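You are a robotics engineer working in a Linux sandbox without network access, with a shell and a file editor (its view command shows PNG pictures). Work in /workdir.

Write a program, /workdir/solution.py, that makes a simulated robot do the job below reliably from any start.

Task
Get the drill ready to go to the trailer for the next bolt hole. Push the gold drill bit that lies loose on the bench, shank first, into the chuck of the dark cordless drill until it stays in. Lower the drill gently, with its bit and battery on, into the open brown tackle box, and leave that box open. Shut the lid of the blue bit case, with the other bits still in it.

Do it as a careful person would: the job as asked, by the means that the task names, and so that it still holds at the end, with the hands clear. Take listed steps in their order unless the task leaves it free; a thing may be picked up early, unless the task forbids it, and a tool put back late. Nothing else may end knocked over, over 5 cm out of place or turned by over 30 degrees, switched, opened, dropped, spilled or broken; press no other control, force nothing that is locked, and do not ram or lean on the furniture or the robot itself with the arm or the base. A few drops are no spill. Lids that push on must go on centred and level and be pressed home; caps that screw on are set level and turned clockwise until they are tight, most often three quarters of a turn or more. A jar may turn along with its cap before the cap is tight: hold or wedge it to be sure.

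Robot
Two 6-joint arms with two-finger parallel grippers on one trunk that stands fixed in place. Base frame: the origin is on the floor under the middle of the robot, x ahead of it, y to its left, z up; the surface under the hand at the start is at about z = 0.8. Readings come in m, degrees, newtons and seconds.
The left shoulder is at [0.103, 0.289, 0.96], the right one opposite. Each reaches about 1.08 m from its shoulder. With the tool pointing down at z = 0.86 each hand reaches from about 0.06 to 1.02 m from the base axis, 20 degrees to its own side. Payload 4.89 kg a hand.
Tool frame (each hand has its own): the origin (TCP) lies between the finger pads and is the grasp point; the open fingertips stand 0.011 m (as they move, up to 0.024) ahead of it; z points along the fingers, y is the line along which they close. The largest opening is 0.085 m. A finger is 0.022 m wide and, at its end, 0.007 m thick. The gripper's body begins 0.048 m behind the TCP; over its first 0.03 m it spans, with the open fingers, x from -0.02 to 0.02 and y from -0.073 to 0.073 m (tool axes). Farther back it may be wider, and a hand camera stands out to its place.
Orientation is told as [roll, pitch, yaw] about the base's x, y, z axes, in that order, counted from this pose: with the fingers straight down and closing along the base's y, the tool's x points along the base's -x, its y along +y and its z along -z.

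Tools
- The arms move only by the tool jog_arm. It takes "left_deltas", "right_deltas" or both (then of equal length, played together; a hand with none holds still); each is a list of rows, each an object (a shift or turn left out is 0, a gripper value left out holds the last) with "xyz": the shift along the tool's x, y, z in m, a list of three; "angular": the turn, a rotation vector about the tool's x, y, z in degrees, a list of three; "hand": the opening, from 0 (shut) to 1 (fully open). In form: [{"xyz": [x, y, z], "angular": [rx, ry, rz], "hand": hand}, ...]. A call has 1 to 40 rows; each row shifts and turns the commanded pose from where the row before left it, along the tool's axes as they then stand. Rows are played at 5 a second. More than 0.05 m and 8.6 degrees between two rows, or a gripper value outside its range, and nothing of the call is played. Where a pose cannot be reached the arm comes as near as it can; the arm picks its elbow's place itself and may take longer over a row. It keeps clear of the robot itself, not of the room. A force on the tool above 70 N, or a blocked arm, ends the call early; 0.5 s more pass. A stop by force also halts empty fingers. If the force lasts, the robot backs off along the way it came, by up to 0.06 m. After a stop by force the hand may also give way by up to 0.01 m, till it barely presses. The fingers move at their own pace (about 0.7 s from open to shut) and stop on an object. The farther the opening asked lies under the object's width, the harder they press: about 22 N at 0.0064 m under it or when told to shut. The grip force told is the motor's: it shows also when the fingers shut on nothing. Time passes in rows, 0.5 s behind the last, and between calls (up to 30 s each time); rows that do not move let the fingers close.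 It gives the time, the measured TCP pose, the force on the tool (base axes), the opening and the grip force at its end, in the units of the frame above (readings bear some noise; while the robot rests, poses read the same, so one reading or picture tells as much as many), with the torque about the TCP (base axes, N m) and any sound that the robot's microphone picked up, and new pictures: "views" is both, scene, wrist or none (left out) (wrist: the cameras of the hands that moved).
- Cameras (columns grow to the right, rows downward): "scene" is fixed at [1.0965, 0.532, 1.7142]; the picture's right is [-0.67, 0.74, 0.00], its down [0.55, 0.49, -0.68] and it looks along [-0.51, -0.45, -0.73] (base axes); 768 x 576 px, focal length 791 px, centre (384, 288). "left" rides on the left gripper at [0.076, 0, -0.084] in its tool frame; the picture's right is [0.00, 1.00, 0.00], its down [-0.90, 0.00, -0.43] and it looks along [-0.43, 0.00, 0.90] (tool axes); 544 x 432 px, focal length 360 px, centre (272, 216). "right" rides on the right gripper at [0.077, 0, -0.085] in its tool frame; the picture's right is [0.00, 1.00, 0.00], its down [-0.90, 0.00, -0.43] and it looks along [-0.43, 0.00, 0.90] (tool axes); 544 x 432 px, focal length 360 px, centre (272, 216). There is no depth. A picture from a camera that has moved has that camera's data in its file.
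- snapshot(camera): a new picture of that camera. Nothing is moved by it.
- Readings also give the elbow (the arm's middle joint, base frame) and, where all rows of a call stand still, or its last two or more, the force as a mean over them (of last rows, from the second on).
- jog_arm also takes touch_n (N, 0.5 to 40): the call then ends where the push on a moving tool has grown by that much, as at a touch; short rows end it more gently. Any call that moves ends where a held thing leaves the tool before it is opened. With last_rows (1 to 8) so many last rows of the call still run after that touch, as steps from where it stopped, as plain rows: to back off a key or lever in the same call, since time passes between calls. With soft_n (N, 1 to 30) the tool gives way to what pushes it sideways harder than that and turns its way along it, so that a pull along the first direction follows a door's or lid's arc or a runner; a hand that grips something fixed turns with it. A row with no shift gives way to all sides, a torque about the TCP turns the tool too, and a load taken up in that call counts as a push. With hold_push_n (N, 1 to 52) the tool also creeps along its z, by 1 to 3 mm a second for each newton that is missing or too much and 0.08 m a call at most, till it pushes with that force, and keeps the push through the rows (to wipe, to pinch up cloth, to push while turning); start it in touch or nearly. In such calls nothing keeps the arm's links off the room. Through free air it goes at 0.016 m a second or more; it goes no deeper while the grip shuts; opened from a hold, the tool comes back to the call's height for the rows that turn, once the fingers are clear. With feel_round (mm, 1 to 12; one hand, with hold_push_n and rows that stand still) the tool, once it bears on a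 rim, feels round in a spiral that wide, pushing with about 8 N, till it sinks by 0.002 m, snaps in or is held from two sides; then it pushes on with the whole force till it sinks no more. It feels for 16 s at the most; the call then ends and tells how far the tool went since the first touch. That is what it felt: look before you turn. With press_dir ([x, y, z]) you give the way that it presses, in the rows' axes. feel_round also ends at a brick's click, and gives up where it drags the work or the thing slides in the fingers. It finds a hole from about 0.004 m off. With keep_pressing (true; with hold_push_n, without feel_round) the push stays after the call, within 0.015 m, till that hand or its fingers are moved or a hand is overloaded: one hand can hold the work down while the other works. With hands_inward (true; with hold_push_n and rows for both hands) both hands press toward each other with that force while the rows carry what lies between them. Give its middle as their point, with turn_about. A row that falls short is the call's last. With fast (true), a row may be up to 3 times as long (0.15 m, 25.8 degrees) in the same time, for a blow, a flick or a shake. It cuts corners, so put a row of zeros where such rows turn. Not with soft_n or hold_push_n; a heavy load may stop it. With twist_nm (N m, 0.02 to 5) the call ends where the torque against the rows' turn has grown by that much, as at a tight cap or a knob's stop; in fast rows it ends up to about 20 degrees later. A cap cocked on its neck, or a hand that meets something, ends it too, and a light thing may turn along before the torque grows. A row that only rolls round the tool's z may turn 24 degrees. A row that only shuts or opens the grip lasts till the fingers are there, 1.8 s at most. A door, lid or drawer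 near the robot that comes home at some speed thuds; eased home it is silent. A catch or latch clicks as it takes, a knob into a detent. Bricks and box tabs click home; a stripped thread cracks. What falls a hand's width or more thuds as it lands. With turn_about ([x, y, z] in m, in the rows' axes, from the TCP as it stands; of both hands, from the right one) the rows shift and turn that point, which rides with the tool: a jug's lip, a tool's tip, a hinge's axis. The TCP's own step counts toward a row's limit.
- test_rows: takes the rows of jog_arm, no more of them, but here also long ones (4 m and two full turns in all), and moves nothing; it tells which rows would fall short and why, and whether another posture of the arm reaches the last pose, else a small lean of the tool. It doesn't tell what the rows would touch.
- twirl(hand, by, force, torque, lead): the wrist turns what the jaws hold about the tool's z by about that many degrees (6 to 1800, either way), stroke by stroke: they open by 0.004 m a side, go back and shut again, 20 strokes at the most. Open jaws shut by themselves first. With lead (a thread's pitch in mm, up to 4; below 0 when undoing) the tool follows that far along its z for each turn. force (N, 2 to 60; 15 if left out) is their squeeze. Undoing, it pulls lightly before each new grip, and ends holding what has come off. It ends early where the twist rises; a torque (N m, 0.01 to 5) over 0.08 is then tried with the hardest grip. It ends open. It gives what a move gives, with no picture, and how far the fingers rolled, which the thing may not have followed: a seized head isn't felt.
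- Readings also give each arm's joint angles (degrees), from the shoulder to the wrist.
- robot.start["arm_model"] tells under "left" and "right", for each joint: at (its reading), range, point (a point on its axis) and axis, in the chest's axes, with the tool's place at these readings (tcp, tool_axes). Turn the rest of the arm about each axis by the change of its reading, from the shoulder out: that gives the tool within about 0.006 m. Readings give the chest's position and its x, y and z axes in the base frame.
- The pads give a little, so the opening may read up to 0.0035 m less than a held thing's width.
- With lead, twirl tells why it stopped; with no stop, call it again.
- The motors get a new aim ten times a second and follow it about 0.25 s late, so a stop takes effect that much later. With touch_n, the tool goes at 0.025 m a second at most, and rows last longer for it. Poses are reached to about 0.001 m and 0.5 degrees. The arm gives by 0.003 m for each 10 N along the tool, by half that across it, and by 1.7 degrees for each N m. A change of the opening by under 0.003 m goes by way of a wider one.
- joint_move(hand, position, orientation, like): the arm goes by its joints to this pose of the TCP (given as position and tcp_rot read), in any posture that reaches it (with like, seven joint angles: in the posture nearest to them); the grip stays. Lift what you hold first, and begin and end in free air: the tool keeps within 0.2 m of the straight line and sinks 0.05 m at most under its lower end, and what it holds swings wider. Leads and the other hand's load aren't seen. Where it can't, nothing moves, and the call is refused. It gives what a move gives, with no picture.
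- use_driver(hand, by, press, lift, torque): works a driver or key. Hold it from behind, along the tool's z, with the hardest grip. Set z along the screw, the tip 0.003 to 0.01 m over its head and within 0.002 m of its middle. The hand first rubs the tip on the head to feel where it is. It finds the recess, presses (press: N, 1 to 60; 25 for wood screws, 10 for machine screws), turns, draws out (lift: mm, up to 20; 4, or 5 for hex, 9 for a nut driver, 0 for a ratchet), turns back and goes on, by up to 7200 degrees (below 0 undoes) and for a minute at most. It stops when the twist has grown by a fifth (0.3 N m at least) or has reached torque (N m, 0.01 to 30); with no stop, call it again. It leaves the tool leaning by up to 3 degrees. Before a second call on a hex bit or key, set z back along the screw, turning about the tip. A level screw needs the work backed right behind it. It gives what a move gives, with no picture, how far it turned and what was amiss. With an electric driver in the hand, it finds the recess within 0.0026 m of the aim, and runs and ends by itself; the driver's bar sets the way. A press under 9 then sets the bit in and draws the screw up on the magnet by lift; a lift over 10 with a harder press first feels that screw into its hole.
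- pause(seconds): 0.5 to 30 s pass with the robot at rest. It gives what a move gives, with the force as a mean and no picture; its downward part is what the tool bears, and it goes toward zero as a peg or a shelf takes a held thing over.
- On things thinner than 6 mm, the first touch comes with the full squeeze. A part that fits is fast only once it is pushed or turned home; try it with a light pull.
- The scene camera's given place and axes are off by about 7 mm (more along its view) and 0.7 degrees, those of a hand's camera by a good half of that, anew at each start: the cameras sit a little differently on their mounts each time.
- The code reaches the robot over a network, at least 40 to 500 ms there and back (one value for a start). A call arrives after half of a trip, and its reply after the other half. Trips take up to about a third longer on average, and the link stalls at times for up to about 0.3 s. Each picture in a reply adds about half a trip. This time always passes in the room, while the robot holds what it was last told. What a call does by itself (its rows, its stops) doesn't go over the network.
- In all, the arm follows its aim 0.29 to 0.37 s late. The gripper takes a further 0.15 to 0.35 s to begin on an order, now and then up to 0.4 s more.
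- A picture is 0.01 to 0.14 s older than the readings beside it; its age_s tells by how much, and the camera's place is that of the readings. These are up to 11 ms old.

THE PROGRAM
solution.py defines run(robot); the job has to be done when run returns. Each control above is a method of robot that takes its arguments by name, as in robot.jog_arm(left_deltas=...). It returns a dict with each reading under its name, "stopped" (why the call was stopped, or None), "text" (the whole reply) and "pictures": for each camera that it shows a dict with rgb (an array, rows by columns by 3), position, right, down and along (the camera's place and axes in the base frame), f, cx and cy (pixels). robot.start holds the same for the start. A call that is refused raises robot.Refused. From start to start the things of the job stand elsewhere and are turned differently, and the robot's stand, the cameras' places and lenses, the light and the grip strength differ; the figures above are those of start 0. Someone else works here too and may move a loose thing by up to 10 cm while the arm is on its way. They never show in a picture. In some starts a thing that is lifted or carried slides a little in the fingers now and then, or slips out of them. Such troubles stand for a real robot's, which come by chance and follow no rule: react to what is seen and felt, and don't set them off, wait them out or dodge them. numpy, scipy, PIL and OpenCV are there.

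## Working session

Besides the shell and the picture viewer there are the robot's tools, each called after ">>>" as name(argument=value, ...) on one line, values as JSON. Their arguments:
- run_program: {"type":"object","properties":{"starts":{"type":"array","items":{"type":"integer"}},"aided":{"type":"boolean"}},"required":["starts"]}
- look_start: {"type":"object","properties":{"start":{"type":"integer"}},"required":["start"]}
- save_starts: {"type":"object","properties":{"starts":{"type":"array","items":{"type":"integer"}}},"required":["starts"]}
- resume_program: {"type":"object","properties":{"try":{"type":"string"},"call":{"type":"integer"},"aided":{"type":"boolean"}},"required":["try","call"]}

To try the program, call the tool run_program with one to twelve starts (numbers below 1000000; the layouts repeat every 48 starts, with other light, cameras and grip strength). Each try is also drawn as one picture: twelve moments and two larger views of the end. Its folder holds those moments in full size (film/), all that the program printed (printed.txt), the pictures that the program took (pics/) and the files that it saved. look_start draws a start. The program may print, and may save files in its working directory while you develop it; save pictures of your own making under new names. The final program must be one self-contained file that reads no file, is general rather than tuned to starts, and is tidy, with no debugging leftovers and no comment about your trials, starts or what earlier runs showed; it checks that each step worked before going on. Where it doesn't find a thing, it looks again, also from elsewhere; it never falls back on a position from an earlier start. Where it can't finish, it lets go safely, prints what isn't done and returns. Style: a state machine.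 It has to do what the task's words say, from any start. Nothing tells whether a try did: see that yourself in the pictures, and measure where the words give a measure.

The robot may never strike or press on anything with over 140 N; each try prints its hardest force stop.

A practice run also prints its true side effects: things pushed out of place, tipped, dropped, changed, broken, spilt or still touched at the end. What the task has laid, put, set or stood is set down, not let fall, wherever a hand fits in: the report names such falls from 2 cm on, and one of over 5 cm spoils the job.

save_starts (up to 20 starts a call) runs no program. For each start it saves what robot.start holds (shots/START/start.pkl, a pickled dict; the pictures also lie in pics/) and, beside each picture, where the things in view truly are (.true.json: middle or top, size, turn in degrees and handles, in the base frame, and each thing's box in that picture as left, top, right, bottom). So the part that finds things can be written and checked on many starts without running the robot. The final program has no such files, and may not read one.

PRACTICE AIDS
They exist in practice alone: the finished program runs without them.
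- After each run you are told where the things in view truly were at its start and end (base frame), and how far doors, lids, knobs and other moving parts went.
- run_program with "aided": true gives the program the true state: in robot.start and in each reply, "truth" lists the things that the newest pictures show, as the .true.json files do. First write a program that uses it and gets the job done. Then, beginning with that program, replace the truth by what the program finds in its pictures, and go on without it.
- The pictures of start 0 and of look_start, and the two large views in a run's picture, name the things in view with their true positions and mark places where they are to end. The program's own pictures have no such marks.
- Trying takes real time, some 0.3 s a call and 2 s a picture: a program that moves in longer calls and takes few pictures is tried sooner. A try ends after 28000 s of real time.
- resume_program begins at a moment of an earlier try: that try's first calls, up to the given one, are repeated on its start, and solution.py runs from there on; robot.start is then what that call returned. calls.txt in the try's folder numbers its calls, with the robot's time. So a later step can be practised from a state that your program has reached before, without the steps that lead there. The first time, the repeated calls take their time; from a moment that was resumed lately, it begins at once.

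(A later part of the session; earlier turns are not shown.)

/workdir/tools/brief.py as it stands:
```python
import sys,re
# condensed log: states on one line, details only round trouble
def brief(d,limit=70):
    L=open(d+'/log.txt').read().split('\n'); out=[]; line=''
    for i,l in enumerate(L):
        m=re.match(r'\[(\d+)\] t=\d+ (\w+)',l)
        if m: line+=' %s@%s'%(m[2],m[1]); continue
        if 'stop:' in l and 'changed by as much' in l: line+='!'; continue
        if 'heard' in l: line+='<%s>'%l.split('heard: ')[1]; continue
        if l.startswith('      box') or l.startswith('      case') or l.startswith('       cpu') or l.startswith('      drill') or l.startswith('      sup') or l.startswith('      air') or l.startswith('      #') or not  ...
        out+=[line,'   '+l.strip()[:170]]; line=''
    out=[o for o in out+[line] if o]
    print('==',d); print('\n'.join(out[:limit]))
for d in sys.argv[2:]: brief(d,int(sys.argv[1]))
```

```bash
cd /workdir && cat src/a_geometry.py src/b_arm.py src/c_things.py src/d_plan.py
```

```text
import functools
import itertools
from dataclasses import dataclass, replace

import cv2
import numpy as np
from scipy.ndimage import binary_dilation, map_coordinates
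from scipy.optimize import least_squares
from scipy.spatial import ConvexHull
from scipy.spatial.transform import Rotation

# ======================================================================================
# Geometry: poses are 4 x 4 matrices, lengths are in metres and angles in degrees.
# ======================================================================================

EX, EY, EZ = np.eye(3)
HANDS = ("left", "right")


def unit(v):
    v = np.asarray(v, float)
    return v / np.maximum(np.linalg.norm(v, axis=-1, keepdims=True), 1e-12)


def pose(position=(0, 0, 0), rotation=np.eye(3)):
    position, rotation = np.asarray(position, float), np.asarray(rotation, float)
    out = np.zeros(np.broadcast_shapes(position.shape[:-1], rotation.shape[:-2]) + (4, 4))
    out[..., :3, :3], out[..., :3, 3], out[..., 3, 3] = rotation, position, 1
    return out


def turn(axis, degrees, about=(0, 0, 0)):
    """The pose that turns space about an axis through a point."""
    vector = unit(axis) * np.radians(np.asarray(degrees, float))[..., None]
    rotation = Rotation.from_rotvec(vector.reshape(-1, 3)).as_matrix()
    rotation = rotation.reshape(vector.shape + (3,))
    return pose(about - rotation @ np.asarray(about, float), rotation)


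def aimed(position, z, x):
    """The pose at a position whose z is given and whose x comes nearest to the given x."""
    z = unit(z)
    x = unit(x - z * np.sum(x * z, axis=-1, keepdims=True))
    return pose(position, np.stack(np.broadcast_arrays(x, np.cross(z, x), z), axis=-1))


def placed(place):
    """The pose of an (x, y, yaw) on the floor plan."""
    place = np.asarray(place, float)
    return pose(place * (1, 1, 0), turn(EZ, place[..., 2])[..., :3, :3])


def nudge(values):
    """The pose of a shift followed by a rotation vector."""
    return pose(values[:3], Rotation.from_rotvec(values[3:], degrees=True).as_matrix())


def inverse(poses):
    back = np.swapaxes(poses[..., :3, :3], -1, -2)
    return pose(-(back @ poses[..., :3, 3:])[..., 0], back)


def apply(poses, points):
    points = np.asarray(points, float)
    if points.ndim == 1:
        return poses[..., :3, :3] @ points + poses[..., :3, 3]
    return points @ np.swapaxes(poses[..., :3, :3], -1, -2) + poses[..., None, :3, 3]


def turn_between(a, b):
    """The rotation vector that leads from pose a to pose b, in the axes of a."""
    return Rotation.from_matrix(a[:3, :3].T @ b[:3, :3]).as_rotvec(degrees=True)


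def gap(a, b):
    """The distance and the angle between two poses."""
    return np.linalg.norm(a[:3, 3] - b[:3, 3]), np.linalg.norm(turn_between(a, b))


def line(a, b, step=0.01, angle=3.0):
    """Even steps from pose a (left out) to pose b."""
    distance, degrees = gap(a, b)
    count = max(1, int(np.ceil(max(distance / step, degrees / angle) - 1e-6)))
    share = np.arange(1, count + 1)[:, None] / count
    turns = Rotation.from_rotvec(share * turn_between(a, b), degrees=True).as_matrix()
    return pose(a[:3, 3] + share * (b[:3, 3] - a[:3, 3]), a[:3, :3] @ turns)


def beads(a, b, radius, count):
    """A row of spheres (x, y, z, radius) from a to b."""
    return np.column_stack([np.linspace(a, b, count), np.full(count, radius)])


def carried(spheres, frame):
    return np.column_stack([apply(frame, spheres[:, :3]), spheres[:, 3]])


def block(low, high, frame=np.eye(4), rounding=0.0):
    """A cuboid between two corners in a frame, as (pose of its middle, half sizes, rounding)."""
    low, high = np.asarray(low, float), np.asarray(high, float)
    return frame @ pose((low + high) / 2), np.abs(high - low) / 2, rounding


def rod(a, b, radius):
    """The capsule round the line from a to b, as a rounded cuboid."""
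    along = np.subtract(b, a)
    return block(np.full(3, -radius), radius + np.linalg.norm(along) * EZ,
                 aimed(a, along, np.array([0.31, 0.53, 0.79])), radius)


def moved(blocks, frame):
    return [(frame @ middle, half, rounding) for middle, half, rounding in blocks]


def grown(blocks, by):
    return [(middle, half + by, rounding + by) for middle, half, rounding in blocks]


# ======================================================================================
# The arms: kinematics, and the spheres that stand for their links and hands.
# ======================================================================================

SHOULDER = {"left": np.array([0.06, 0.42, 0.96]), "right": np.array([0.06, -0.42, 0.96])}
INWARD = {"left": -1.0, "right": 1.0}
UPPER_ARM, FOREARM, WRIST_ASIDE, WRIST_AHEAD, WRIST_TO_TCP = 0.425, 0.392, 0.134, 0.1, 0.2421
# The joints' ranges; the wrist's swing toward its own forearm ends sooner than the other way.
JOINT_LOW = {"left": np.array([-160, -88, 10, -60, 35, -172.0]), "right": np.array([-160, -88, 10, -60, 14, -172.0])}
JOINT_HIGH = {"left": np.array([160, 108, 156, 220, 166, 172.0]), "right": np.array([160, 108, 156, 220, 145, 172.0])}
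TOOL_DOWN = np.diag([-1.0, 1.0, -1.0])
FULL_OPENING = 0.085
PAD_HALF_WIDTH = 0.011
CAMERA_MOUNT = aimed((0.0769, 0, -0.08465), (-0.4297, 0, 0.9030), EY)
ARM_MARGIN, HAND_MARGIN = 0.008, 0.003
LINKS = ((0, 1, 0.056, 8), (1, 2, 0.062, 4), (3, 4, 0.041, 14), (5, 6, 0.043, 6),
         (7, 8, 0.043, 4), (9, 10, 0.042, 5))
LINK_RADII = np.concatenate([np.full(count, radius) for _, _, radius, count in LINKS])


def fingertip(opening):
    """How far the fingertips stand ahead of the TCP at an opening."""
    return 0.0244 - 0.0134 * (opening / FULL_OPENING) ** 2.6


def forward(hand, joints):
    """The tool's poses and the middles of the link spheres for rows of joint angles."""
    heading, lift, elbow, pitch, swing, roll = np.radians(joints).T[..., None]
    out = np.cos(heading) * EX + np.sin(heading) * EY
    left = np.cross(EZ, out)
    inward = INWARD[hand] * left
    upper = SHOULDER[hand] + UPPER_ARM * (np.sin(lift) * out + np.cos(lift) * EZ)
    fore = upper + FOREARM * (np.sin(lift + elbow) * out + np.cos(lift + elbow) * EZ)
    dip = lift + elbow - pitch
    ahead = np.cos(dip) * out - np.sin(dip) * EZ
    bend = fore + WRIST_ASIDE * inward
    wrist = bend + WRIST_AHEAD * ahead
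    z = np.sin(swing) * np.cross(left, ahead) + np.cos(swing) * left
    x = -np.cos(roll) * ahead - np.sin(roll) * np.cross(ahead, z)
    ends = (SHOULDER[hand] + 0.138 * inward, upper + 0.138 * inward, upper, upper + 0.007 * inward,
            fore + 0.007 * inward, fore - 0.015 * inward, bend, bend - 0.015 * ahead, wrist,
            wrist - 0.02 * z, wrist + 0.085 * z)
    links = [np.linspace(ends[a], ends[b], count, axis=1) for a, b, _, count in LINKS]
    return aimed(wrist + WRIST_TO_TCP * z, z, x), np.concatenate(links, axis=1)


def joints_for(hand, tools):
    """Joint angles for rows of tool poses; NaN where a pose is out of reach."""
    x, z = tools[:, :3, 0], tools[:, :3, 2]
    wrist = tools[:, :3, 3] - WRIST_TO_TCP * z - SHOULDER[hand]
    with np.errstate(invalid="ignore"):
        reach = np.sqrt(wrist[:, 0] ** 2 + wrist[:, 1] ** 2 - WRIST_ASIDE ** 2)
        heading = np.arctan2(wrist[:, 1], wrist[:, 0]) - np.arctan2(INWARD[hand] * WRIST_ASIDE, reach)
        out = np.cos(heading)[:, None] * EX + np.sin(heading)[:, None] * EY
        dip = np.arctan2(-np.sum(z * out, 1), -z[:, 2])
        swing = np.arccos(np.sum(z * np.cross(EZ, out), 1))
        far, high = reach - WRIST_AHEAD * np.cos(dip), wrist[:, 2] + WRIST_AHEAD * np.sin(dip)
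        elbow = np.arccos((far ** 2 + high ** 2 - UPPER_ARM ** 2 - FOREARM ** 2)
                          / (2 * UPPER_ARM * FOREARM))
    lift = np.arctan2(far, high) - np.arctan2(FOREARM * np.sin(elbow), UPPER_ARM + FOREARM * np.cos(elbow))
    ahead = np.cos(dip)[:, None] * out - np.sin(dip)[:, None] * EZ
    roll = np.arctan2(-np.sum(x * np.cross(ahead, z), 1), -np.sum(x * ahead, 1))
    return np.degrees(np.column_stack([heading, lift, elbow, lift + elbow - dip, swing, roll]))


def hand_spheres(opening):
    """The gripper and its camera as spheres in the tool frame, margins included."""
    tip, half = fingertip(opening), opening / 2
    body = [beads((0, 0, -0.160), (0, 0, -0.128), 0.040, 2),
            beads((0, -0.020, -0.068), (0, 0.020, -0.068), 0.020, 3),
            beads((0, -0.028, -0.094), (0, 0.028, -0.094), 0.020, 3),
            beads((0.026, 0, -0.112), (0.054, 0, -0.116), 0.013, 2),
            [(0.084, 0, -0.098, 0.021)]]
    fingers = []
    for side in (-1, 1):
        body.append(beads((-0.043, side * 0.009, -0.091), (-0.043, side * 0.009, -0.109), 0.013, 2))
        body.append(beads((0, side * (half + 0.020), tip - 0.053),
                          (0, side * (0.050 + 0.2 * half), -0.061 - 0.5 * half), 0.017, 3))
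        for x in (-0.007, 0, 0.007):
            fingers.append([(x, side * (half + 0.004), tip - 0.004, 0.004)])
        for x in (-0.0055, 0.0055):
            fingers.append(beads((x, side * (half + 0.0065), tip - 0.012),
                                 (x, side * (half + 0.008), tip - 0.036), 0.0065, 3))
    return np.vstack([np.vstack(body) + (0, 0, 0, HAND_MARGIN), *fingers])


# ======================================================================================
# The things of the job: their sizes and shapes, each in its own frame. Blocks stand for them
# in planning; hulls (the corners of convex parts) stand for them in pictures.
# ======================================================================================

BENCH_Z = 0.8


def slab(low, high, rounding=0.0, frame=np.eye(4)):
    """The hull of a cuboid whose edges along z are rounded."""
    angles = np.radians(np.add.outer([0, 90, 180, 270], [0, 45, 90] if rounding else [45])).ravel()
    around = np.column_stack([np.cos(angles), np.sin(angles)])
    quarter = np.repeat([(1, 1), (0, 1), (0, 0), (1, 0)], len(around) // 4, axis=0)
    rim = np.where(quarter, np.subtract(high[:2], rounding), np.add(low[:2], rounding)) + rounding * around
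    return apply(frame, [(x, y, z) for z in (low[2], high[2]) for x, y in rim])


def spindle(*stations, y=0.0):
    """The hull of a round body along z, from its (z, radius) stations."""
    return np.array([(radius * np.cos(a), y + radius * np.sin(a), z)
                     for z, radius in stations for a in np.arange(12) * np.pi / 6])


def prism(half_width, *outline):
    """The hull of an outline in (y, z), drawn out to both sides along x."""
    return np.array([(x, y, z) for x in (-half_width, half_width) for y, z in outline])


# The bench's frame lies at the inner foot of its backboard's free end; x runs along that board.
BENCH_TOP = slab((0.0, -0.80, BENCH_Z), (1.3, 0.0, BENCH_Z))
BOARD_HULLS = [slab((0, 0, BENCH_Z), (1.3, 0.025, BENCH_Z + 0.15))]
BENCH_BLOCKS = [block((-0.3, -1.2, 0.6), (2, 0.3, BENCH_Z)),
                block((-0.005, -0.005, 0.6), (2, 0.03, BENCH_Z + 0.155)),
                block((0.70, -0.40, BENCH_Z), (0.88, -0.26, BENCH_Z + 0.28))]

# The box's frame lies under its middle; x points to its hinge.
BOX_X, BOX_Y, BOX_WALL, BOX_FLOOR, BOX_RIM = 0.130, 0.150, 0.004, BENCH_Z + 0.004, BENCH_Z + 0.19
BOX_LID = pose((0.127, 0, BOX_RIM + 0.015)) @ turn(EY, 98)
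BOX_HULLS = [slab((-0.129, -0.149, BENCH_Z), (0.129, 0.149, BOX_RIM), 0.018),
             slab((-0.260, -0.147, -0.012), (0.0, 0.147, -0.002), 0.008, BOX_LID)]
BOX_BLOCKS = [block((-BOX_X, -BOX_Y, BENCH_Z), (BOX_WALL - BOX_X, BOX_Y, BOX_RIM)),
              block((BOX_X - BOX_WALL, -BOX_Y, BENCH_Z), (BOX_X + 0.005, BOX_Y, BOX_RIM + 0.015)),
              block((-BOX_X, -BOX_Y, BENCH_Z), (BOX_X, BOX_WALL - BOX_Y, BOX_RIM)),
              block((-BOX_X, BOX_Y - BOX_WALL, BENCH_Z), (BOX_X, BOX_Y, BOX_RIM)),
              block((-0.282, -BOX_Y, -0.016), (0.004, BOX_Y, 0.004), BOX_LID),
              block((-0.145, -0.072, 0.0), (-0.112, 0.072, 0.048), BOX_LID)]

# The case's frame lies under the middle of its hinge; x points to its front.
CASE_HINGE, CASE_DEPTH, CASE_HALF = np.array([0, 0, BENCH_Z + 0.02]), 0.143, 0.085


def case_lid(angle):
    return pose(CASE_HINGE) @ turn(EY, -angle)


def case_hulls(angle):
    return [slab((0.003, -CASE_HALF, BENCH_Z), (CASE_DEPTH, CASE_HALF, BENCH_Z + 0.02), 0.014),
            slab((0.003, -CASE_HALF, 0.0), (CASE_DEPTH, CASE_HALF, 0.005), 0.010, case_lid(angle))]


def case_blocks(angle):
    return [block((-0.005, -0.088, BENCH_Z), (0.17, 0.088, BENCH_Z + 0.025)),
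            block((0.0, -0.088, -0.004), (0.160, 0.088, 0.010), case_lid(angle))]


# The drill's frame lies in the chuck's mouth: z points out of the chuck, y away from the battery.
DRILL_HULLS = [
    spindle((0.0, 0.012), (-0.010, 0.017)),
    spindle((-0.010, 0.018), (-0.018, 0.020), (-0.053, 0.020)),
    spindle((-0.053, 0.023), (-0.080, 0.026)),
    spindle((-0.080, 0.027), (-0.100, 0.029), (-0.170, 0.028), (-0.181, 0.020), y=0.001),
    slab((-0.017, -0.137, 0.020), (0.017, -0.091, 0.135), 0.016, turn(EX, 90)),
    prism(0.008, (-0.065, -0.090), (-0.065, -0.072), (-0.030, -0.066), (-0.030, -0.090)),
    prism(0.031, (-0.154, -0.124), (-0.154, -0.024), (-0.143, -0.027), (-0.135, -0.065), (-0.135, -0.124)),
    prism(0.037, (-0.205, -0.116), (-0.205, 0.001), (-0.180, 0.001), (-0.154, -0.027), (-0.154, -0.116))]
DRILL_BLOCKS = [
    block((-0.016, -0.016, -0.030), (0.016, 0.016, 0.0), rounding=0.008),
    block((-0.021, -0.021, -0.075), (0.021, 0.021, -0.008), rounding=0.015),
    block((-0.027, -0.027, -0.100), (0.027, 0.027, -0.052), rounding=0.015),
    block((-0.029, -0.030, -0.182), (0.029, 0.036, -0.080), rounding=0.015),
    block((-0.014, -0.040, -0.090), (0.014, -0.025, -0.058)),
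    block((-0.031, -0.037, -0.106), (0.031, -0.027, -0.092)),
    block((-0.008, -0.066, -0.090), (0.008, -0.040, -0.070)),
    block((-0.031, -0.154, -0.125), (0.031, -0.131, -0.055)),
    block((-0.031, -0.154, -0.055), (0.031, -0.138, -0.024)),
    block((-0.037, -0.205, -0.116), (0.037, -0.154, -0.027)),
    block((-0.037, -0.205, -0.030), (0.037, -0.180, 0.001)),
    block((-0.037, -0.037, -0.020), (0.037, 0.0, 0.002), pose((0, -0.155, -0.026)) @ turn(EX, -45))]
DRILL_HANDLE = block((-0.0215, -0.140, -0.138), (0.0215, -0.020, -0.072), rounding=0.010)
DRILL_SPHERES = np.vstack(
    [beads((0, 0, -0.016), (0, 0, -0.060), 0.021, 3), beads((0, 0.002, -0.085), (0, 0.002, -0.157), 0.031, 5),
     beads((0, -0.045, -0.114), (0, -0.130, -0.114), 0.024, 4)]
    + [beads((x, *a), (x, *b), 0.012, count) for x in (-0.029, 0.029) for a, b, count in
       (((-0.197, -0.108), (-0.197, -0.007), 8), ((-0.182, -0.007), (-0.146, -0.034), 3),
        ((-0.172, -0.108), (-0.144, -0.116), 2))])
# The ways in which the drill can lie: on its back with the chuck up, on either side, or on its battery.
ON_BACK, UPRIGHT = 0, 3
DRILL_RESTS = [pose((0, 0, BENCH_Z + 0.176)) @ turn(EX, 18.9),
               *[pose((0, 0, BENCH_Z + 0.028)) @ turn(EY, side * 90) @ turn(EZ, -side * 3.3) for side in (-1, 1)],
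               pose((0, 0, BENCH_Z + 0.205)) @ turn(EX, 90)]

# The bit's frame lies in the end of its shank; z points to its tip.
BIT_LENGTH, BIT_RADIUS, CHUCK_DEPTH = 0.116, 0.0045, 0.022
BIT_HULL = spindle((0, BIT_RADIUS), (BIT_LENGTH - 0.003, BIT_RADIUS), (BIT_LENGTH, 0.001))
BIT_BLOCK = rod((0, 0, 0), BIT_LENGTH * EZ, BIT_RADIUS)
BIT_SPHERES = beads(0.004 * EZ, (BIT_LENGTH - 0.004) * EZ, BIT_RADIUS + 0.002, 10)
SEATED = pose((0, 0, -CHUCK_DEPTH))
# The loose bit lies on the bench, or in the box if it has fallen there.
BIT_RESTS = [pose((-BIT_LENGTH / 2, 0, floor + BIT_RADIUS)) @ turn(EY, 90) for floor in (BENCH_Z, BOX_FLOOR)]


# ======================================================================================
# Planning: clearance among cuboids, and paths through joint space.
# ======================================================================================

STAND = [block((-0.13, -0.56, 0.70), (0.17, 0.56, 0.80)), block((-0.13, -0.04, 0.8), (-0.05, 0.04, 2.0))]
JOINT_SWEEP = np.array([1.0, 1.0, 0.8, 0.5, 0.4, 0.2])


def arm_blocks(hand, tool):
    """An arm at rest as cuboids; the last of them holds its fingers."""
    links = forward(hand, joints_for(hand, tool[None]))[1][0]
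    ends = np.cumsum([0] + [count for *_, count in LINKS])
    blocks = [rod(links[a], links[b - 1], LINK_RADII[a]) for a, b in zip(ends[:-1], ends[1:])]
    return blocks + [block((-0.056, -0.045, -0.16), (0.04, 0.045, -0.075), tool),
                     block((0.04, -0.025, -0.13), (0.107, 0.025, -0.075), tool),
                     block((-0.021, -0.075, -0.11), (0.021, 0.075, -0.048), tool),
                     block((-0.021, -0.075, -0.048), (0.021, 0.075, 0.025), tool)]


def sphere_gaps(middles, radii, blocks):
    """For each row of spheres, the least gap to each cuboid that is anywhere near."""
    low, high = middles.min(axis=(0, 1)), middles.max(axis=(0, 1))
    middles, gaps = middles.astype(np.float32), [np.ones(len(middles))]
    for frame, half, rounding in blocks:
        axes = frame[:3, :3]
        if np.all(np.abs(((low + high) / 2 - frame[:3, 3]) @ axes) < half + (high - low) / 2 @ np.abs(axes) + 0.11):
            over = np.abs((middles - frame[:3, 3].astype(np.float32)) @ axes.astype(np.float32))
            over -= (half - rounding).astype(np.float32)
            inside = np.minimum(np.maximum(np.maximum(over[..., 0], over[..., 1]), over[..., 2]), 0)
            np.maximum(over, 0, out=over)
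            distance = np.sqrt(np.einsum("...i,...i", over, over)) + inside
            gaps.append((distance - radii).min(axis=1) - rounding)
    return np.column_stack(gaps)


class Space:
    """One arm among obstacles. `load` is what it holds, as spheres in the tool frame;
    `touched` are obstacles that the fingers and the load, but nothing else, may meet;
    `mishaps` are tool poses where something went wrong, and count as tight places, then as closed ones."""

    def __init__(self, hand, blocks, opening, load=(), touched=(), mishaps=()):
        self.hand, self.blocks, self.touched = hand, list(blocks) + STAND, list(touched)
        self.low, self.high = JOINT_LOW[hand], JOINT_HIGH[hand]
        self.mishaps = joints_for(hand, np.reshape(mishaps, (-1, 4, 4)))
        self.spheres = hand_spheres(opening)
        self.bulky = np.nonzero(self.spheres[:, 2] < -0.03)[0]
        self.outer = np.arange(0, len(self.spheres), 5)
        self.load = np.arange(len(self.spheres), len(self.spheres) + len(load))
        self.spheres = np.vstack([self.spheres, *load])

    def gaps(self, joints):
        """For rows of joint angles: the gaps beyond the margins to the obstacles, to the arm itself
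        and to the joints' limits; -1 where out of range."""
        slack = 0.0015 * np.minimum(joints - self.low, self.high - joints)
        valid = np.all(slack >= 0, axis=1)
        if not valid.any():
            return np.full((len(joints), 1), -1.0)
        tools, links = forward(self.hand, joints[valid])
        spots, radii = apply(tools, self.spheres[:, :3]), self.spheres[:, 3]
        own = [(np.linalg.norm(spots[:, part, None] - links[:, None, reach], axis=-1)
                - radii[part, None] - LINK_RADII[reach]).min(axis=(1, 2), initial=1) - margin
               for part, reach, margin in ((self.outer, slice(0, 24, 2), 0.020), (self.load, slice(0, 35, 2), 0.003))]
        repeats = np.all(np.abs(joints[valid, None] - self.mishaps) * JOINT_SWEEP < 6, axis=2).sum(axis=1)
        gaps = np.column_stack([sphere_gaps(links[:, 3:], LINK_RADII[3:] + ARM_MARGIN, self.blocks + self.touched),
                                sphere_gaps(spots, radii, self.blocks),
                                sphere_gaps(spots[:, self.bulky], radii[self.bulky], self.touched),
                                *own, slack[valid], 0.08 * 0.25 ** repeats - 0.002])
        out = np.full((len(joints), gaps.shape[1]), -1.0)
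        out[valid] = gaps
        return out

    def room(self, joints):
        return np.concatenate([self.gaps(joints[k:k + 400]).min(axis=1) for k in range(0, len(joints), 400)] or [[]])

    def room_at(self, tools):
        """The clearance at tool poses, in an array of any shape."""
        return self.room(joints_for(self.hand, tools.reshape(-1, 4, 4))).reshape(tools.shape[:-2])

    def escape(self, start, way, distance):
        """Tool poses that lead from a pose along a direction, swerving and tilting to keep some
        room, and the least room that they leave; they end early where none is left."""
        aside = np.vstack([np.zeros(3), *[k * aimed(EZ, way, np.array([1, 0.1, 0]))[:3, :2].T for k in (1, -1)]])
        shifts = pose(0.01 * unit(way) + 0.004 * aside)[:, None]
        tilts = np.array([np.eye(4)] + [turn(axis, k) for axis in np.eye(3) for k in (1.8, -1.8)])
        effort = np.add.outer(np.arange(5) > 0, 1.5 * (np.arange(7) > 0)).ravel() * 4e-6
        track, least = [start], float(self.room_at(start))
        while len(track) <= distance / 0.01 and least >= 0:
            options = (shifts @ track[-1] @ tilts).reshape(-1, 4, 4)
            gaps = self.gaps(joints_for(self.hand, options))
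            best = np.argmin((np.maximum(0.018 - gaps, 0) ** 2 + np.maximum(0.004 - gaps, 0) * 0.05).sum(axis=1) + effort)
            track.append(options[best])
            least = min(least, gaps[best].min())
        return np.array(track), least

    def path(self, start, goal, wanted=0.03):
        """Tool poses that lead from one pose to another with as much room as can be had."""
        ends = joints_for(self.hand, np.array([start, goal]))
        ends[0] = np.clip(ends[0], self.low, self.high)
        at_ends = self.room(ends)
        if np.isnan(ends).any() or at_ends[1] < 0:
            return None
        for least in (wanted, wanted / 3, 0.0):
            def free(a, b):
                joints = self.between(a, b)
                away = np.abs((joints[:, None] - ends) * JOINT_SWEEP).max(axis=2)
                return self.room(joints) >= np.minimum(least, (at_ends - 0.002 + 0.0012 * away).min(axis=1))
            corners = self.search(ends, free)
            if corners is not None:
                joints = np.vstack([self.between(a, b) for a, b in zip(corners[:-1], corners[1:])])
                return forward(self.hand, joints)[0]
        return None

    @staticmethod
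    def between(a, b):
        count = int(np.abs((b - a) * JOINT_SWEEP).max() / 1.0) + 1
        return np.linspace(a, b, count + 1)[1:]

    def search(self, ends, free):
        """Grows a tree from either end until they join, then cuts the corners."""
        if free(*ends).all():
            return ends
        random = np.random.default_rng(0)
        low = np.maximum(self.low, ends.min(axis=0) - (30, 45, 35, 35, 35, 40))
        high = np.minimum(self.high, ends.max(axis=0) + (30, 10, 30, 35, 35, 40))
        trees = [[[ends[0]]], [[ends[1]]]]

        def grow(tree, target):
            branch = min(tree, key=lambda b: np.abs((b[-1] - target) * JOINT_SWEEP).sum())
            clear = free(branch[-1], target)
            reached = len(clear) if clear.all() else int(np.argmin(clear)) - 2
            if reached > 0:
                tree.append(branch + [self.between(branch[-1], target)[reached - 1]])
            return reached > 0, clear.all()

        for attempt in range(300):
            one, other = trees[attempt % 2], trees[1 - attempt % 2]
            if grow(one, random.uniform(low, high))[0] and grow(other, one[-1][-1])[1]:
                corners = trees[0][-1] + trees[1][-1][-2::-1]
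                break
        else:
            return None
        for _ in range(40):
            if len(corners) > 2:
                i, j = np.sort(random.choice(len(corners) - 1, 2, replace=False))
                a, b = (corners[k] + random.uniform() * (corners[k + 1] - corners[k]) for k in (i, j))
                if free(a, b).all():
                    corners = corners[:i + 1] + [a, b] + corners[j + 1:]
        return corners
```

```bash
cd /workdir && cat src/e_driver.py src/i_lookout.py
```

```text
# ======================================================================================
# The robot's controls, in terms of poses.
# ======================================================================================

TOUCHED = "force on the tool changed"


class Setback(Exception):
    """A step did not work out; the state machine looks again and decides anew."""


def pieces(start, poses, length, degrees):
    """Poses split into stretches of about a length or a turn."""
    steps = [max(np.divide(gap(a, b), (length, degrees))) for a, b in zip([start, *poses], poses)]
    shares = np.cumsum(steps) * np.ceil(sum(steps)) / (sum(steps) + 1e-6)
    return np.split(np.asarray(poses), 1 + np.nonzero(np.diff(shares.astype(int)))[0])


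class Driver:
    """Moves the arms along poses and keeps the newest readings. `drift` corrects a hand's readings
    by what its last picture told of its pose."""

    def __init__(self, robot):
        self.robot, self.reading = robot, robot.start
        self.drift = {hand: np.eye(4) for hand in HANDS}

    def tool_as_read(self, hand):
        angles = Rotation.from_euler("xyz", self.reading[hand + "_tcp_rot"], degrees=True)
        return pose(self.reading[hand + "_position"], angles.as_matrix() @ TOOL_DOWN)

    def tool(self, hand):
        return self.drift[hand] @ self.tool_as_read(hand)

    def opening(self, hand):
        return self.reading[hand + "_gripper_width"]

    def force(self, hand):
        """The mean force on the tool at rest."""
        self.reading = self.robot.pause(seconds=0.8)
        return np.array(self.reading[hand + "_mean force"])

    def jog(self, hand, rows, **options):
        """Plays rows; gives the reason for a stop, or None."""
        for first in range(0, len(rows), 40):
            self.reading = self.robot.jog_arm(**{hand + "_deltas": rows[first:first + 40]}, **options)
            if self.reading["stopped"]:
                return self.reading["stopped"]
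        return None

    def follow(self, hand, poses, step=0.04, angle=7.5, **options):
        """Leads the tool through poses, easing in and out; gives the reason for a stop, or None."""
        track = [self.tool(hand)]
        for goal in poses:
            track.extend(line(track[-1], goal, step / 8, angle / 8))
        rows_to = np.cumsum([0] + [max(np.divide(gap(a, b), (step, angle))) for a, b in zip(track, track[1:])])
        marks, here = [], 0.0
        while here < rows_to[-1] - 1e-6:
            here += min(1.0, 0.35 + 0.5 * here, 0.25 + 0.4 * (rows_to[-1] - here))
            marks.append(min(np.searchsorted(rows_to, here - 1e-6), len(track) - 1))
        rows = []
        for a, b in zip([0] + marks, marks):
            rows.append({"xyz": apply(inverse(track[a]), track[b][:3, 3]).tolist(),
                         "angular": turn_between(track[a], track[b]).tolist()})
        return self.jog(hand, rows + [{}], **options)

    def lead(self, hand, poses, length=0.25, **options):
        """Follows poses piece by piece, so that errors do not add up. A stop is a setback, but a touch
        only if it is felt twice: a load that shifts in the fingers gives a jolt as well."""
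        track = np.vstack([line(a, b) for a, b in zip([self.tool(hand), *poses], poses)])
        for piece in pieces(self.tool(hand), track, length, 250 * length):
            stop = self.follow(hand, piece, **options)
            if stop and TOUCHED in stop:
                stop = self.follow(hand, self.rest_of(hand, piece), **options)
            if stop or np.any(np.greater(gap(self.tool(hand), piece[-1]), (0.015, 5))):
                raise Setback(stop or f"the {hand} hand fell short")

    def rest_of(self, hand, track):
        """The part of a track that still lies ahead of a hand."""
        nearest = np.argmin([np.dot(gap(self.tool(hand), step), (1, 0.002)) for step in track])
        return track[min(nearest + 1, len(track) - 1):]

    def glide(self, hand, poses, touch_n=5):
        """Follows poses slowly through a tight place; a touch is a setback."""
        self.lead(hand, poses, 0.06, step=0.005, angle=1.5, touch_n=touch_n)

    def settle(self, hand, goal, within=0.0007):
        """Takes out what a move has left of the way to its goal."""
        for _ in range(3):
            if np.any(np.greater(gap(self.tool(hand), goal), (within, 600 * within))):
                self.glide(hand, [goal])

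    def inch(self, hand, shift):
        """A small step in the base's axes; gives the mean force after it."""
        stop = self.jog(hand, [{"xyz": (shift @ self.tool(hand)[:3, :3]).tolist()}] + [{}] * 4)
        if stop:
            raise Setback(stop)
        return np.array(self.reading[hand + "_mean force"])

    def grip(self, hand, *openings):
        self.jog(hand, [{"hand": float(np.clip(opening / FULL_OPENING, 0, 1))} for opening in openings] + [{}])
# ======================================================================================
# Looking and getting about: keeps the scene up to date and moves the arms through it.
# ======================================================================================

UNEXPLORED = [block((0.3, -0.7, 0.6), (1.5, 0.7, 1.0)), block((0.45, -0.55, 0.6), (1.5, 0.12, 1.31))]
SAFE_HEIGHT = 1.36
# Places to look from, as (x, y, z, yaw, pitch) of the left hand; each further round takes the next ones.
LOOKOUTS = [[(0.58, 0.40, 1.36, -80, 0), (0.48, 0.06, 1.36, 10, 0)],
            [(0.34, 0.14, 1.36, -20, -8), (0.78, 0.34, 1.38, -120, 0)],
            [(0.42, 0.28, 1.42, -60, -15), (0.66, 0.12, 1.42, -60, -20)]]
LEAST_SUPPORT, GOOD_SUPPORT = 0.4, 0.7
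LEAST_BIT_SCORE, LEAST_BIT_SIGN = 0.3, 0.18


@dataclass(frozen=True)
class Load:
    """What a hand holds, and that thing's pose in the tool frame."""

    hand: str
    kind: str
    pose: np.ndarray


def shift_between(one, other):
    """How far the farthest corner of a thing lies from its counterpart."""
    return np.linalg.norm(np.vstack(one.hulls) - np.vstack(other.hulls), axis=1).max()


class Lookout(Driver):
    def __init__(self, robot):
        super().__init__(robot)
        self.cameras = {hand: Camera() for hand in HANDS}
        self.scene, self.load = None, None

    def holds(self, kind):
        return self.load is not None and self.load.kind == kind

    def free_hands(self):
        return [hand for hand in HANDS if self.load is None or self.load.hand != hand]

    def load_frame(self):
        return self.tool(self.load.hand) @ self.load.pose

    def space(self, hand, **options):
        partner = other_hand(hand)
        if self.scene is None:
            return Space(hand, UNEXPLORED + grown(arm_blocks(partner, self.tool(partner)), ARMS_APART),
                         self.opening(hand))
        if self.load is not None:
            drill = self.holds("drill")
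            if self.load.hand == hand:
                options["load"] = self.scene.drill_spheres(self.load.pose) if drill else carried(BIT_SPHERES, self.load.pose)
            else:
                options["extra"] = moved(BLOCKS[self.load.kind], self.load_frame()) + moved(
                    [BIT_BLOCK] * self.scene.fitted, self.load_frame() @ SEATED)
            options["skip"] = ["drill"] * drill
        return self.scene.space(hand, self.opening(hand), self.tool(partner), **options)

    def travel(self, hand, goal):
        """Moves a hand to a pose through free air, feeling its way where it is tight; tells whether there is a way."""
        if np.all(np.less(gap(self.tool(hand), goal), (0.002, 1))):
            return True
        space = self.space(hand)
        path = space.path(self.tool(hand), goal)
        if path is None:
            return False
        pace = 1.0 if hand in self.free_hands() else 0.6
        tight = binary_dilation(space.room_at(path) < 0.02, iterations=3)
        for stretch in np.split(np.arange(len(path)), 1 + np.nonzero(np.diff(tight))[0]):
            if tight[stretch[0]]:
                self.lead(hand, path[stretch], 0.12, step=0.01, angle=3, touch_n=6)
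            else:
                self.lead(hand, path[stretch], step=0.04 * pace, angle=7.5 * pace)
        return True

    def go(self, hand, goal):
        if not self.travel(hand, goal):
            raise Setback(f"no way for the {hand} hand")

    def park(self, *hands):
        for hand in [hand for hand in hands if not self.travel(hand, PARKED[hand])]:
            self.go(hand, PARKED[hand])

    def look(self, hand):
        partner = other_hand(hand)
        self.reading = self.robot.pause(seconds=0.5)
        picture = self.robot.snapshot(camera=hand)["pictures"][hand]
        view = View(self.cameras[hand], picture, self.opening(hand),
                    arm_hulls(partner, self.tool(partner), self.opening(partner)))
        self.drift[hand] = view.tool @ inverse(self.tool_as_read(hand))
        return view

    def look_round(self, hands, places):
        """Views from where the hands park and from further places high over the bench."""
        views = []
        self.park(*hands)
        for hand in hands:
            views.append(self.look(hand))
            for place in places:
                if self.travel(hand, hand_over(hand, *place)):
                    views.append(self.look(hand))
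            self.park(hand)
        return views

    def look_at(self, hand, target, cost_of):
        """A close and unhindered view of a point, as a list of one or none; `cost_of` rates lines of sight."""
        distance, bearing, tilt = np.array(list(itertools.product((0.26, 0.36, 0.5), range(0, 360, 15), (5, 20, 35, 50, 65)))).T
        cameras = pose(target) @ turn(EZ, bearing) @ turn(EY, -tilt) @ aimed((0, 0, 0), -EZ, EY) @ pose(-np.outer(distance, EZ))
        tools, eyes = cameras @ inverse(CAMERA_MOUNT), cameras[:, :3, 3]
        partner = other_hand(hand)
        arm = arm_hulls(partner, self.tool(partner), self.opening(partner))
        walls = [corners(solid) for solid in self.scene.box.blocks + self.scene.case.blocks[1:]]
        costs = 10 * distance + cost_of(cameras[:, :3, 2]) + shortage(self.space(hand).room_at(tools) - 0.025)
        for aside in 0.02 * np.vstack([np.eye(3), -np.eye(3)]):
            costs += 3 * blocked(target + aside, eyes, arm + walls) + blocked(target + aside, 2 * target - eyes, arm)
        for k in np.argsort(costs)[:6]:
            if np.isfinite(costs[k]) and self.travel(hand, tools[k]):
                return [self.look(hand)]
        return []

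    def look_into_box(self, hands):
        views = []
        for hand in hands:
            views += self.look_at(hand, self.scene.box.frame[:3, 3] + (BOX_RIM - 0.02) * EZ, lambda rays: 20 * (1 + rays[:, 2]))
            self.park(hand)
        return views

    def sees_bit_in_chuck(self, views):
        """Whether the bit stands in the chuck; where the views do not show it, the hands take closer ones."""
        drill, others, close = self.scene.drill.frame, self.hulls_but("drill"), []

        def cost_of(rays):
            return 8 * np.abs(rays @ drill[:3, 2]) + sum(4 * np.abs(rays @ view.frame[:3, 2]) for view in close)

        def seen():
            return any(bit_sign(drill, view, others) > LEAST_BIT_SIGN for view in views + close)

        for hand in HANDS * 2:
            if not seen():
                close += self.look_at(hand, apply(drill, 0.06 * EZ), cost_of)
                self.park(hand)
        return seen()

    def hulls_but(self, kind):
        """The hulls of what may hide a thing."""
        scene = self.scene
        things = [thing for thing in (scene.wood, scene.case) if thing.kind != kind]
        hulls = [hull for thing in things for hull in thing.hulls]
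        hulls += [] if kind == "box" else [corners(solid) for solid in scene.box.blocks]
        frame = self.load_frame() if self.holds("drill") else scene.drill.frame
        return hulls + ([] if kind == "drill" else [apply(frame, hull) for hull in DRILL_HULLS])

    def loose_kinds(self):
        """The things that stand free and may be moved by someone else."""
        return [kind for kind in ["box", "case", "drill"] + ["bit"] * (not self.scene.fitted) if not self.holds(kind)]

    def boxed(self, kind):
        """Whether a thing is taken to lie in the box, whose walls hide much of it."""
        thing = getattr(self.scene, kind)
        return kind in ("drill", "bit") and thing is not None and not self.holds(kind) and bool(
            self.scene.in_box(thing.frame, HANDLE_MIDDLE if kind == "drill" else BIT_LENGTH / 2 * EZ))

    def note(self, thing):
        self.scene = replace(self.scene, **{thing.kind: thing})

    def explore(self, places):
        """Calibrates the cameras and finds the large things from scratch; gives the views taken for it."""
        self.cameras = {hand: Camera() for hand in HANDS}
        calibration, views = Calibration(self.cameras.values()), self.look_round(HANDS, places)
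        for camera in self.cameras.values():
            own = [view for view in views if view.camera is camera]
            camera.cast = colour_cast(own)
            calibration.add_fingers(own)
        calibration.solve()
        things = [find("wood", views)]
        for kind in ("box", "case", "drill"):
            things.append(find(kind, views, things[0], [hull for thing in things for hull in thing.hulls]))
        self.scene = Scene(**{thing.kind: thing for thing in things})
        for view in views:
            calibration.add_bench(view, bare_bench(view, self.scene.wood, self.hulls_but("wood") + self.scene.box.hulls))
        calibration.solve()
        for thing in things:
            self.note(refined(thing, views, self.hulls_but(thing.kind)))
        if min(self.scene.wood.support, self.scene.box.support) < LEAST_SUPPORT:
            self.scene = None
            raise Setback("the bench and the box are not plainly seen")
        return views

    def locate(self, kind, views):
        """Notes where a thing is in the views, and tells whether it was plainly seen."""
        others = self.hulls_but(kind)
        if kind == "bit":
            standing = [apply(self.scene.drill.frame @ SEATED, BIT_HULL)] * (self.scene.drill.rest == ON_BACK)
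            bit, score = find_bit(views, self.scene.wood, others + standing)
            bit = replace(bit, rest=int(self.scene.in_box(bit.frame, BIT_LENGTH / 2 * EZ)))
            bit = shank_first(refined(bit, views, others, reaches=(5, 3, 3)), views, others)
            self.scene = replace(self.scene, bit=bit if score > LEAST_BIT_SCORE else None)
            return self.scene.bit is not None
        known = getattr(self.scene, kind)
        thing = refined(known, views, others)
        if thing.support < (LEAST_SUPPORT if self.boxed(kind) else GOOD_SUPPORT):
            thing = find(kind, views, self.scene.wood, others, [thing])
        still = refined(known, views, others, reaches=(4, 3), firmness=5)
        unmoved = known.support > GOOD_SUPPORT and still.support > 0.8 * thing.support and shift_between(known, still) < 0.008
        if thing.support > LEAST_SUPPORT and not unmoved:
            self.note(thing)
        return thing.support > LEAST_SUPPORT

    def locate_all(self, hands, views):
        """Adds views from more and more places until all loose things are seen; gives the kinds that are not."""
        missing = self.loose_kinds()
        for places in LOOKOUTS:
            if places is not LOOKOUTS[0]:
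                views += self.look_round(hands, places)
            if places is LOOKOUTS[1] or any(self.boxed(kind) for kind in missing):
                views += self.look_into_box(hands)
            missing = [kind for kind in missing if not self.locate(kind, views)]
            if not missing:
                break
        return missing

    def in_place(self, kind, views):
        """Whether the views agree with where a thing is taken to be, or cannot tell."""
        thing = getattr(self.scene, kind)
        if thing is None:
            return True
        others = self.hulls_but(kind)
        if sum(len(outline(view, thing.hulls, others)[0]) for view in views) < 20:
            return True
        seen = refined(thing, views, others, reaches=(6, 4, 3), firmness=1)
        return seen.support > LEAST_SUPPORT and shift_between(thing, seen) < 0.012

    def check_scene(self, idle, views=()):
        """Has the idle hand make sure that nothing has been moved; gives the views taken for it."""
        views = [*views, self.look(idle)]
        doubtful = [kind for kind in self.loose_kinds() if not self.boxed(kind) and not self.in_place(kind, views)]
        if doubtful:
            before = self.scene
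            self.locate_all([idle], views + self.look_round([idle], LOOKOUTS[0]))
            for kind in doubtful:
                now = getattr(self.scene, kind)
                if now is None or shift_between(getattr(before, kind), now) > 0.012:
                    raise Setback(f"the {kind} is no longer where it was")
        return views
```

```bash
cd /workdir && python tools/brief.py 8 runs/032_* 2>&1 | cut -c1-200 | head -80; grep -h "# push" runs/032_start23/log.txt | cut -c1-200 | head -60
```

```text
== runs/032_start15
 get_ready@0 survey@4 decide@32 pick_bit@33 present_bit@54 insert_bit@62! press_bit@80<snap> survey@91 decide@122 take_drill@123 carry_drill@142 set_drill_down@151! survey@164 decide@207 shut_case@208
   The job is done.
   calls 271 setbacks 0 t 604
== runs/032_start16
 get_ready@0 survey@4 decide@32 take_drill@34 carry_drill@51 set_drill_down@56! survey@65 decide@93 pick_bit@94 present_bit@116 insert_bit@123! press_bit@155<snap> survey@164 decide@194 take_drill@196
   The job is done.
   calls 358 setbacks 0 t 800
== runs/032_start17
 get_ready@0 survey@4 decide@32 take_drill@33 carry_drill@51 set_drill_down@56! survey@65 decide@92 pick_bit@93 present_bit@115 insert_bit@122! press_bit@139<snap> survey@151 decide@178 take_drill@178
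   The job is done.
   calls 333 setbacks 0 t 786
== runs/032_start18
 get_ready@0 survey@4 decide@33 take_drill@33 carry_drill@52 set_drill_down@59! survey@68 decide@95 pick_bit@95 present_bit@113 insert_bit@120! press_bit@136<snap> survey@150 decide@178 take_drill@178
   The job is done.
   calls 350 setbacks 0 t 800
== runs/032_start19
 get_ready@0 survey@4 decide@32 take_drill@33 carry_drill@54 set_drill_down@62! survey@71 decide@99 pick_bit@100 present_bit@122 insert_bit@130! press_bit@145<snap> survey@160 decide@188 take_drill@18
   The job is done.
   calls 339 setbacks 0 t 780
== runs/032_start20
 get_ready@0 survey@4 decide@32 pick_bit@32 present_bit@55 insert_bit@63! press_bit@92<snap> survey@106 decide@136 take_drill@136 carry_drill@153 set_drill_down@162! survey@176 decide@221 shut_case@22
   The job is done.
   calls 286 setbacks 0 t 633
== runs/032_start21
 get_ready@0 survey@4 decide@32 pick_bit@33 present_bit@57 insert_bit@65! press_bit@100<snap> survey@115 decide@144 take_drill@145 carry_drill@161 set_drill_down@169! survey@183 decide@231 shut_case@2
   The job is done.
   calls 299 setbacks 0 t 636
== runs/032_start22
 get_ready@0 survey@4 decide@32 take_drill@33 carry_drill@50 set_drill_down@56! survey@65 decide@92 pick_bit@92 present_bit@109 insert_bit@117! press_bit@150<snap> survey@162 decide@190 take_drill@190
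   The job is done.
   calls 338 setbacks 0 t 781
== runs/032_start23
 get_ready@0 survey@4 decide@32 pick_bit@32 present_bit@51 insert_bit@59! press_bit@78
   Setback: the bit does not stay in the chuck
 recover@116 survey@120 decide@133 lay_bit_down@134! survey@142 decide@170 pick_bit@170 present_bit@188 insert_bit@198! press_bit@232<snap> survey@243 decide@271 take_drill@271 carry_drill@288 set_dri
   The job is done.
   calls 427 setbacks 1 t 914
== runs/032_start24
 get_ready@0 survey@4 decide@31 take_drill@31 carry_drill@52 set_drill_down@59! survey@69 decide@97 pick_bit@97 present_bit@118 insert_bit@126! press_bit@142<snap> survey@154 decide@183 take_drill@183
   The job is done.
   calls 340 setbacks 0 t 799
      # push 4.5 steps 2 end [ -0.6   -2.53 -19.26] f [ 0.53 -0.27  5.2 ]
      # push 24 steps 25 end [ -0.83  -0.98 -45.21] f [-0.75  0.68 15.91]
      # push 4.5 steps 17 end [  0.08  -1.38 -18.97] f [ 0.31 -0.53  6.88]
      # push 24 steps 3 end [ -0.2   -1.16 -20.91] f [-0.07  0.31 12.95]
```

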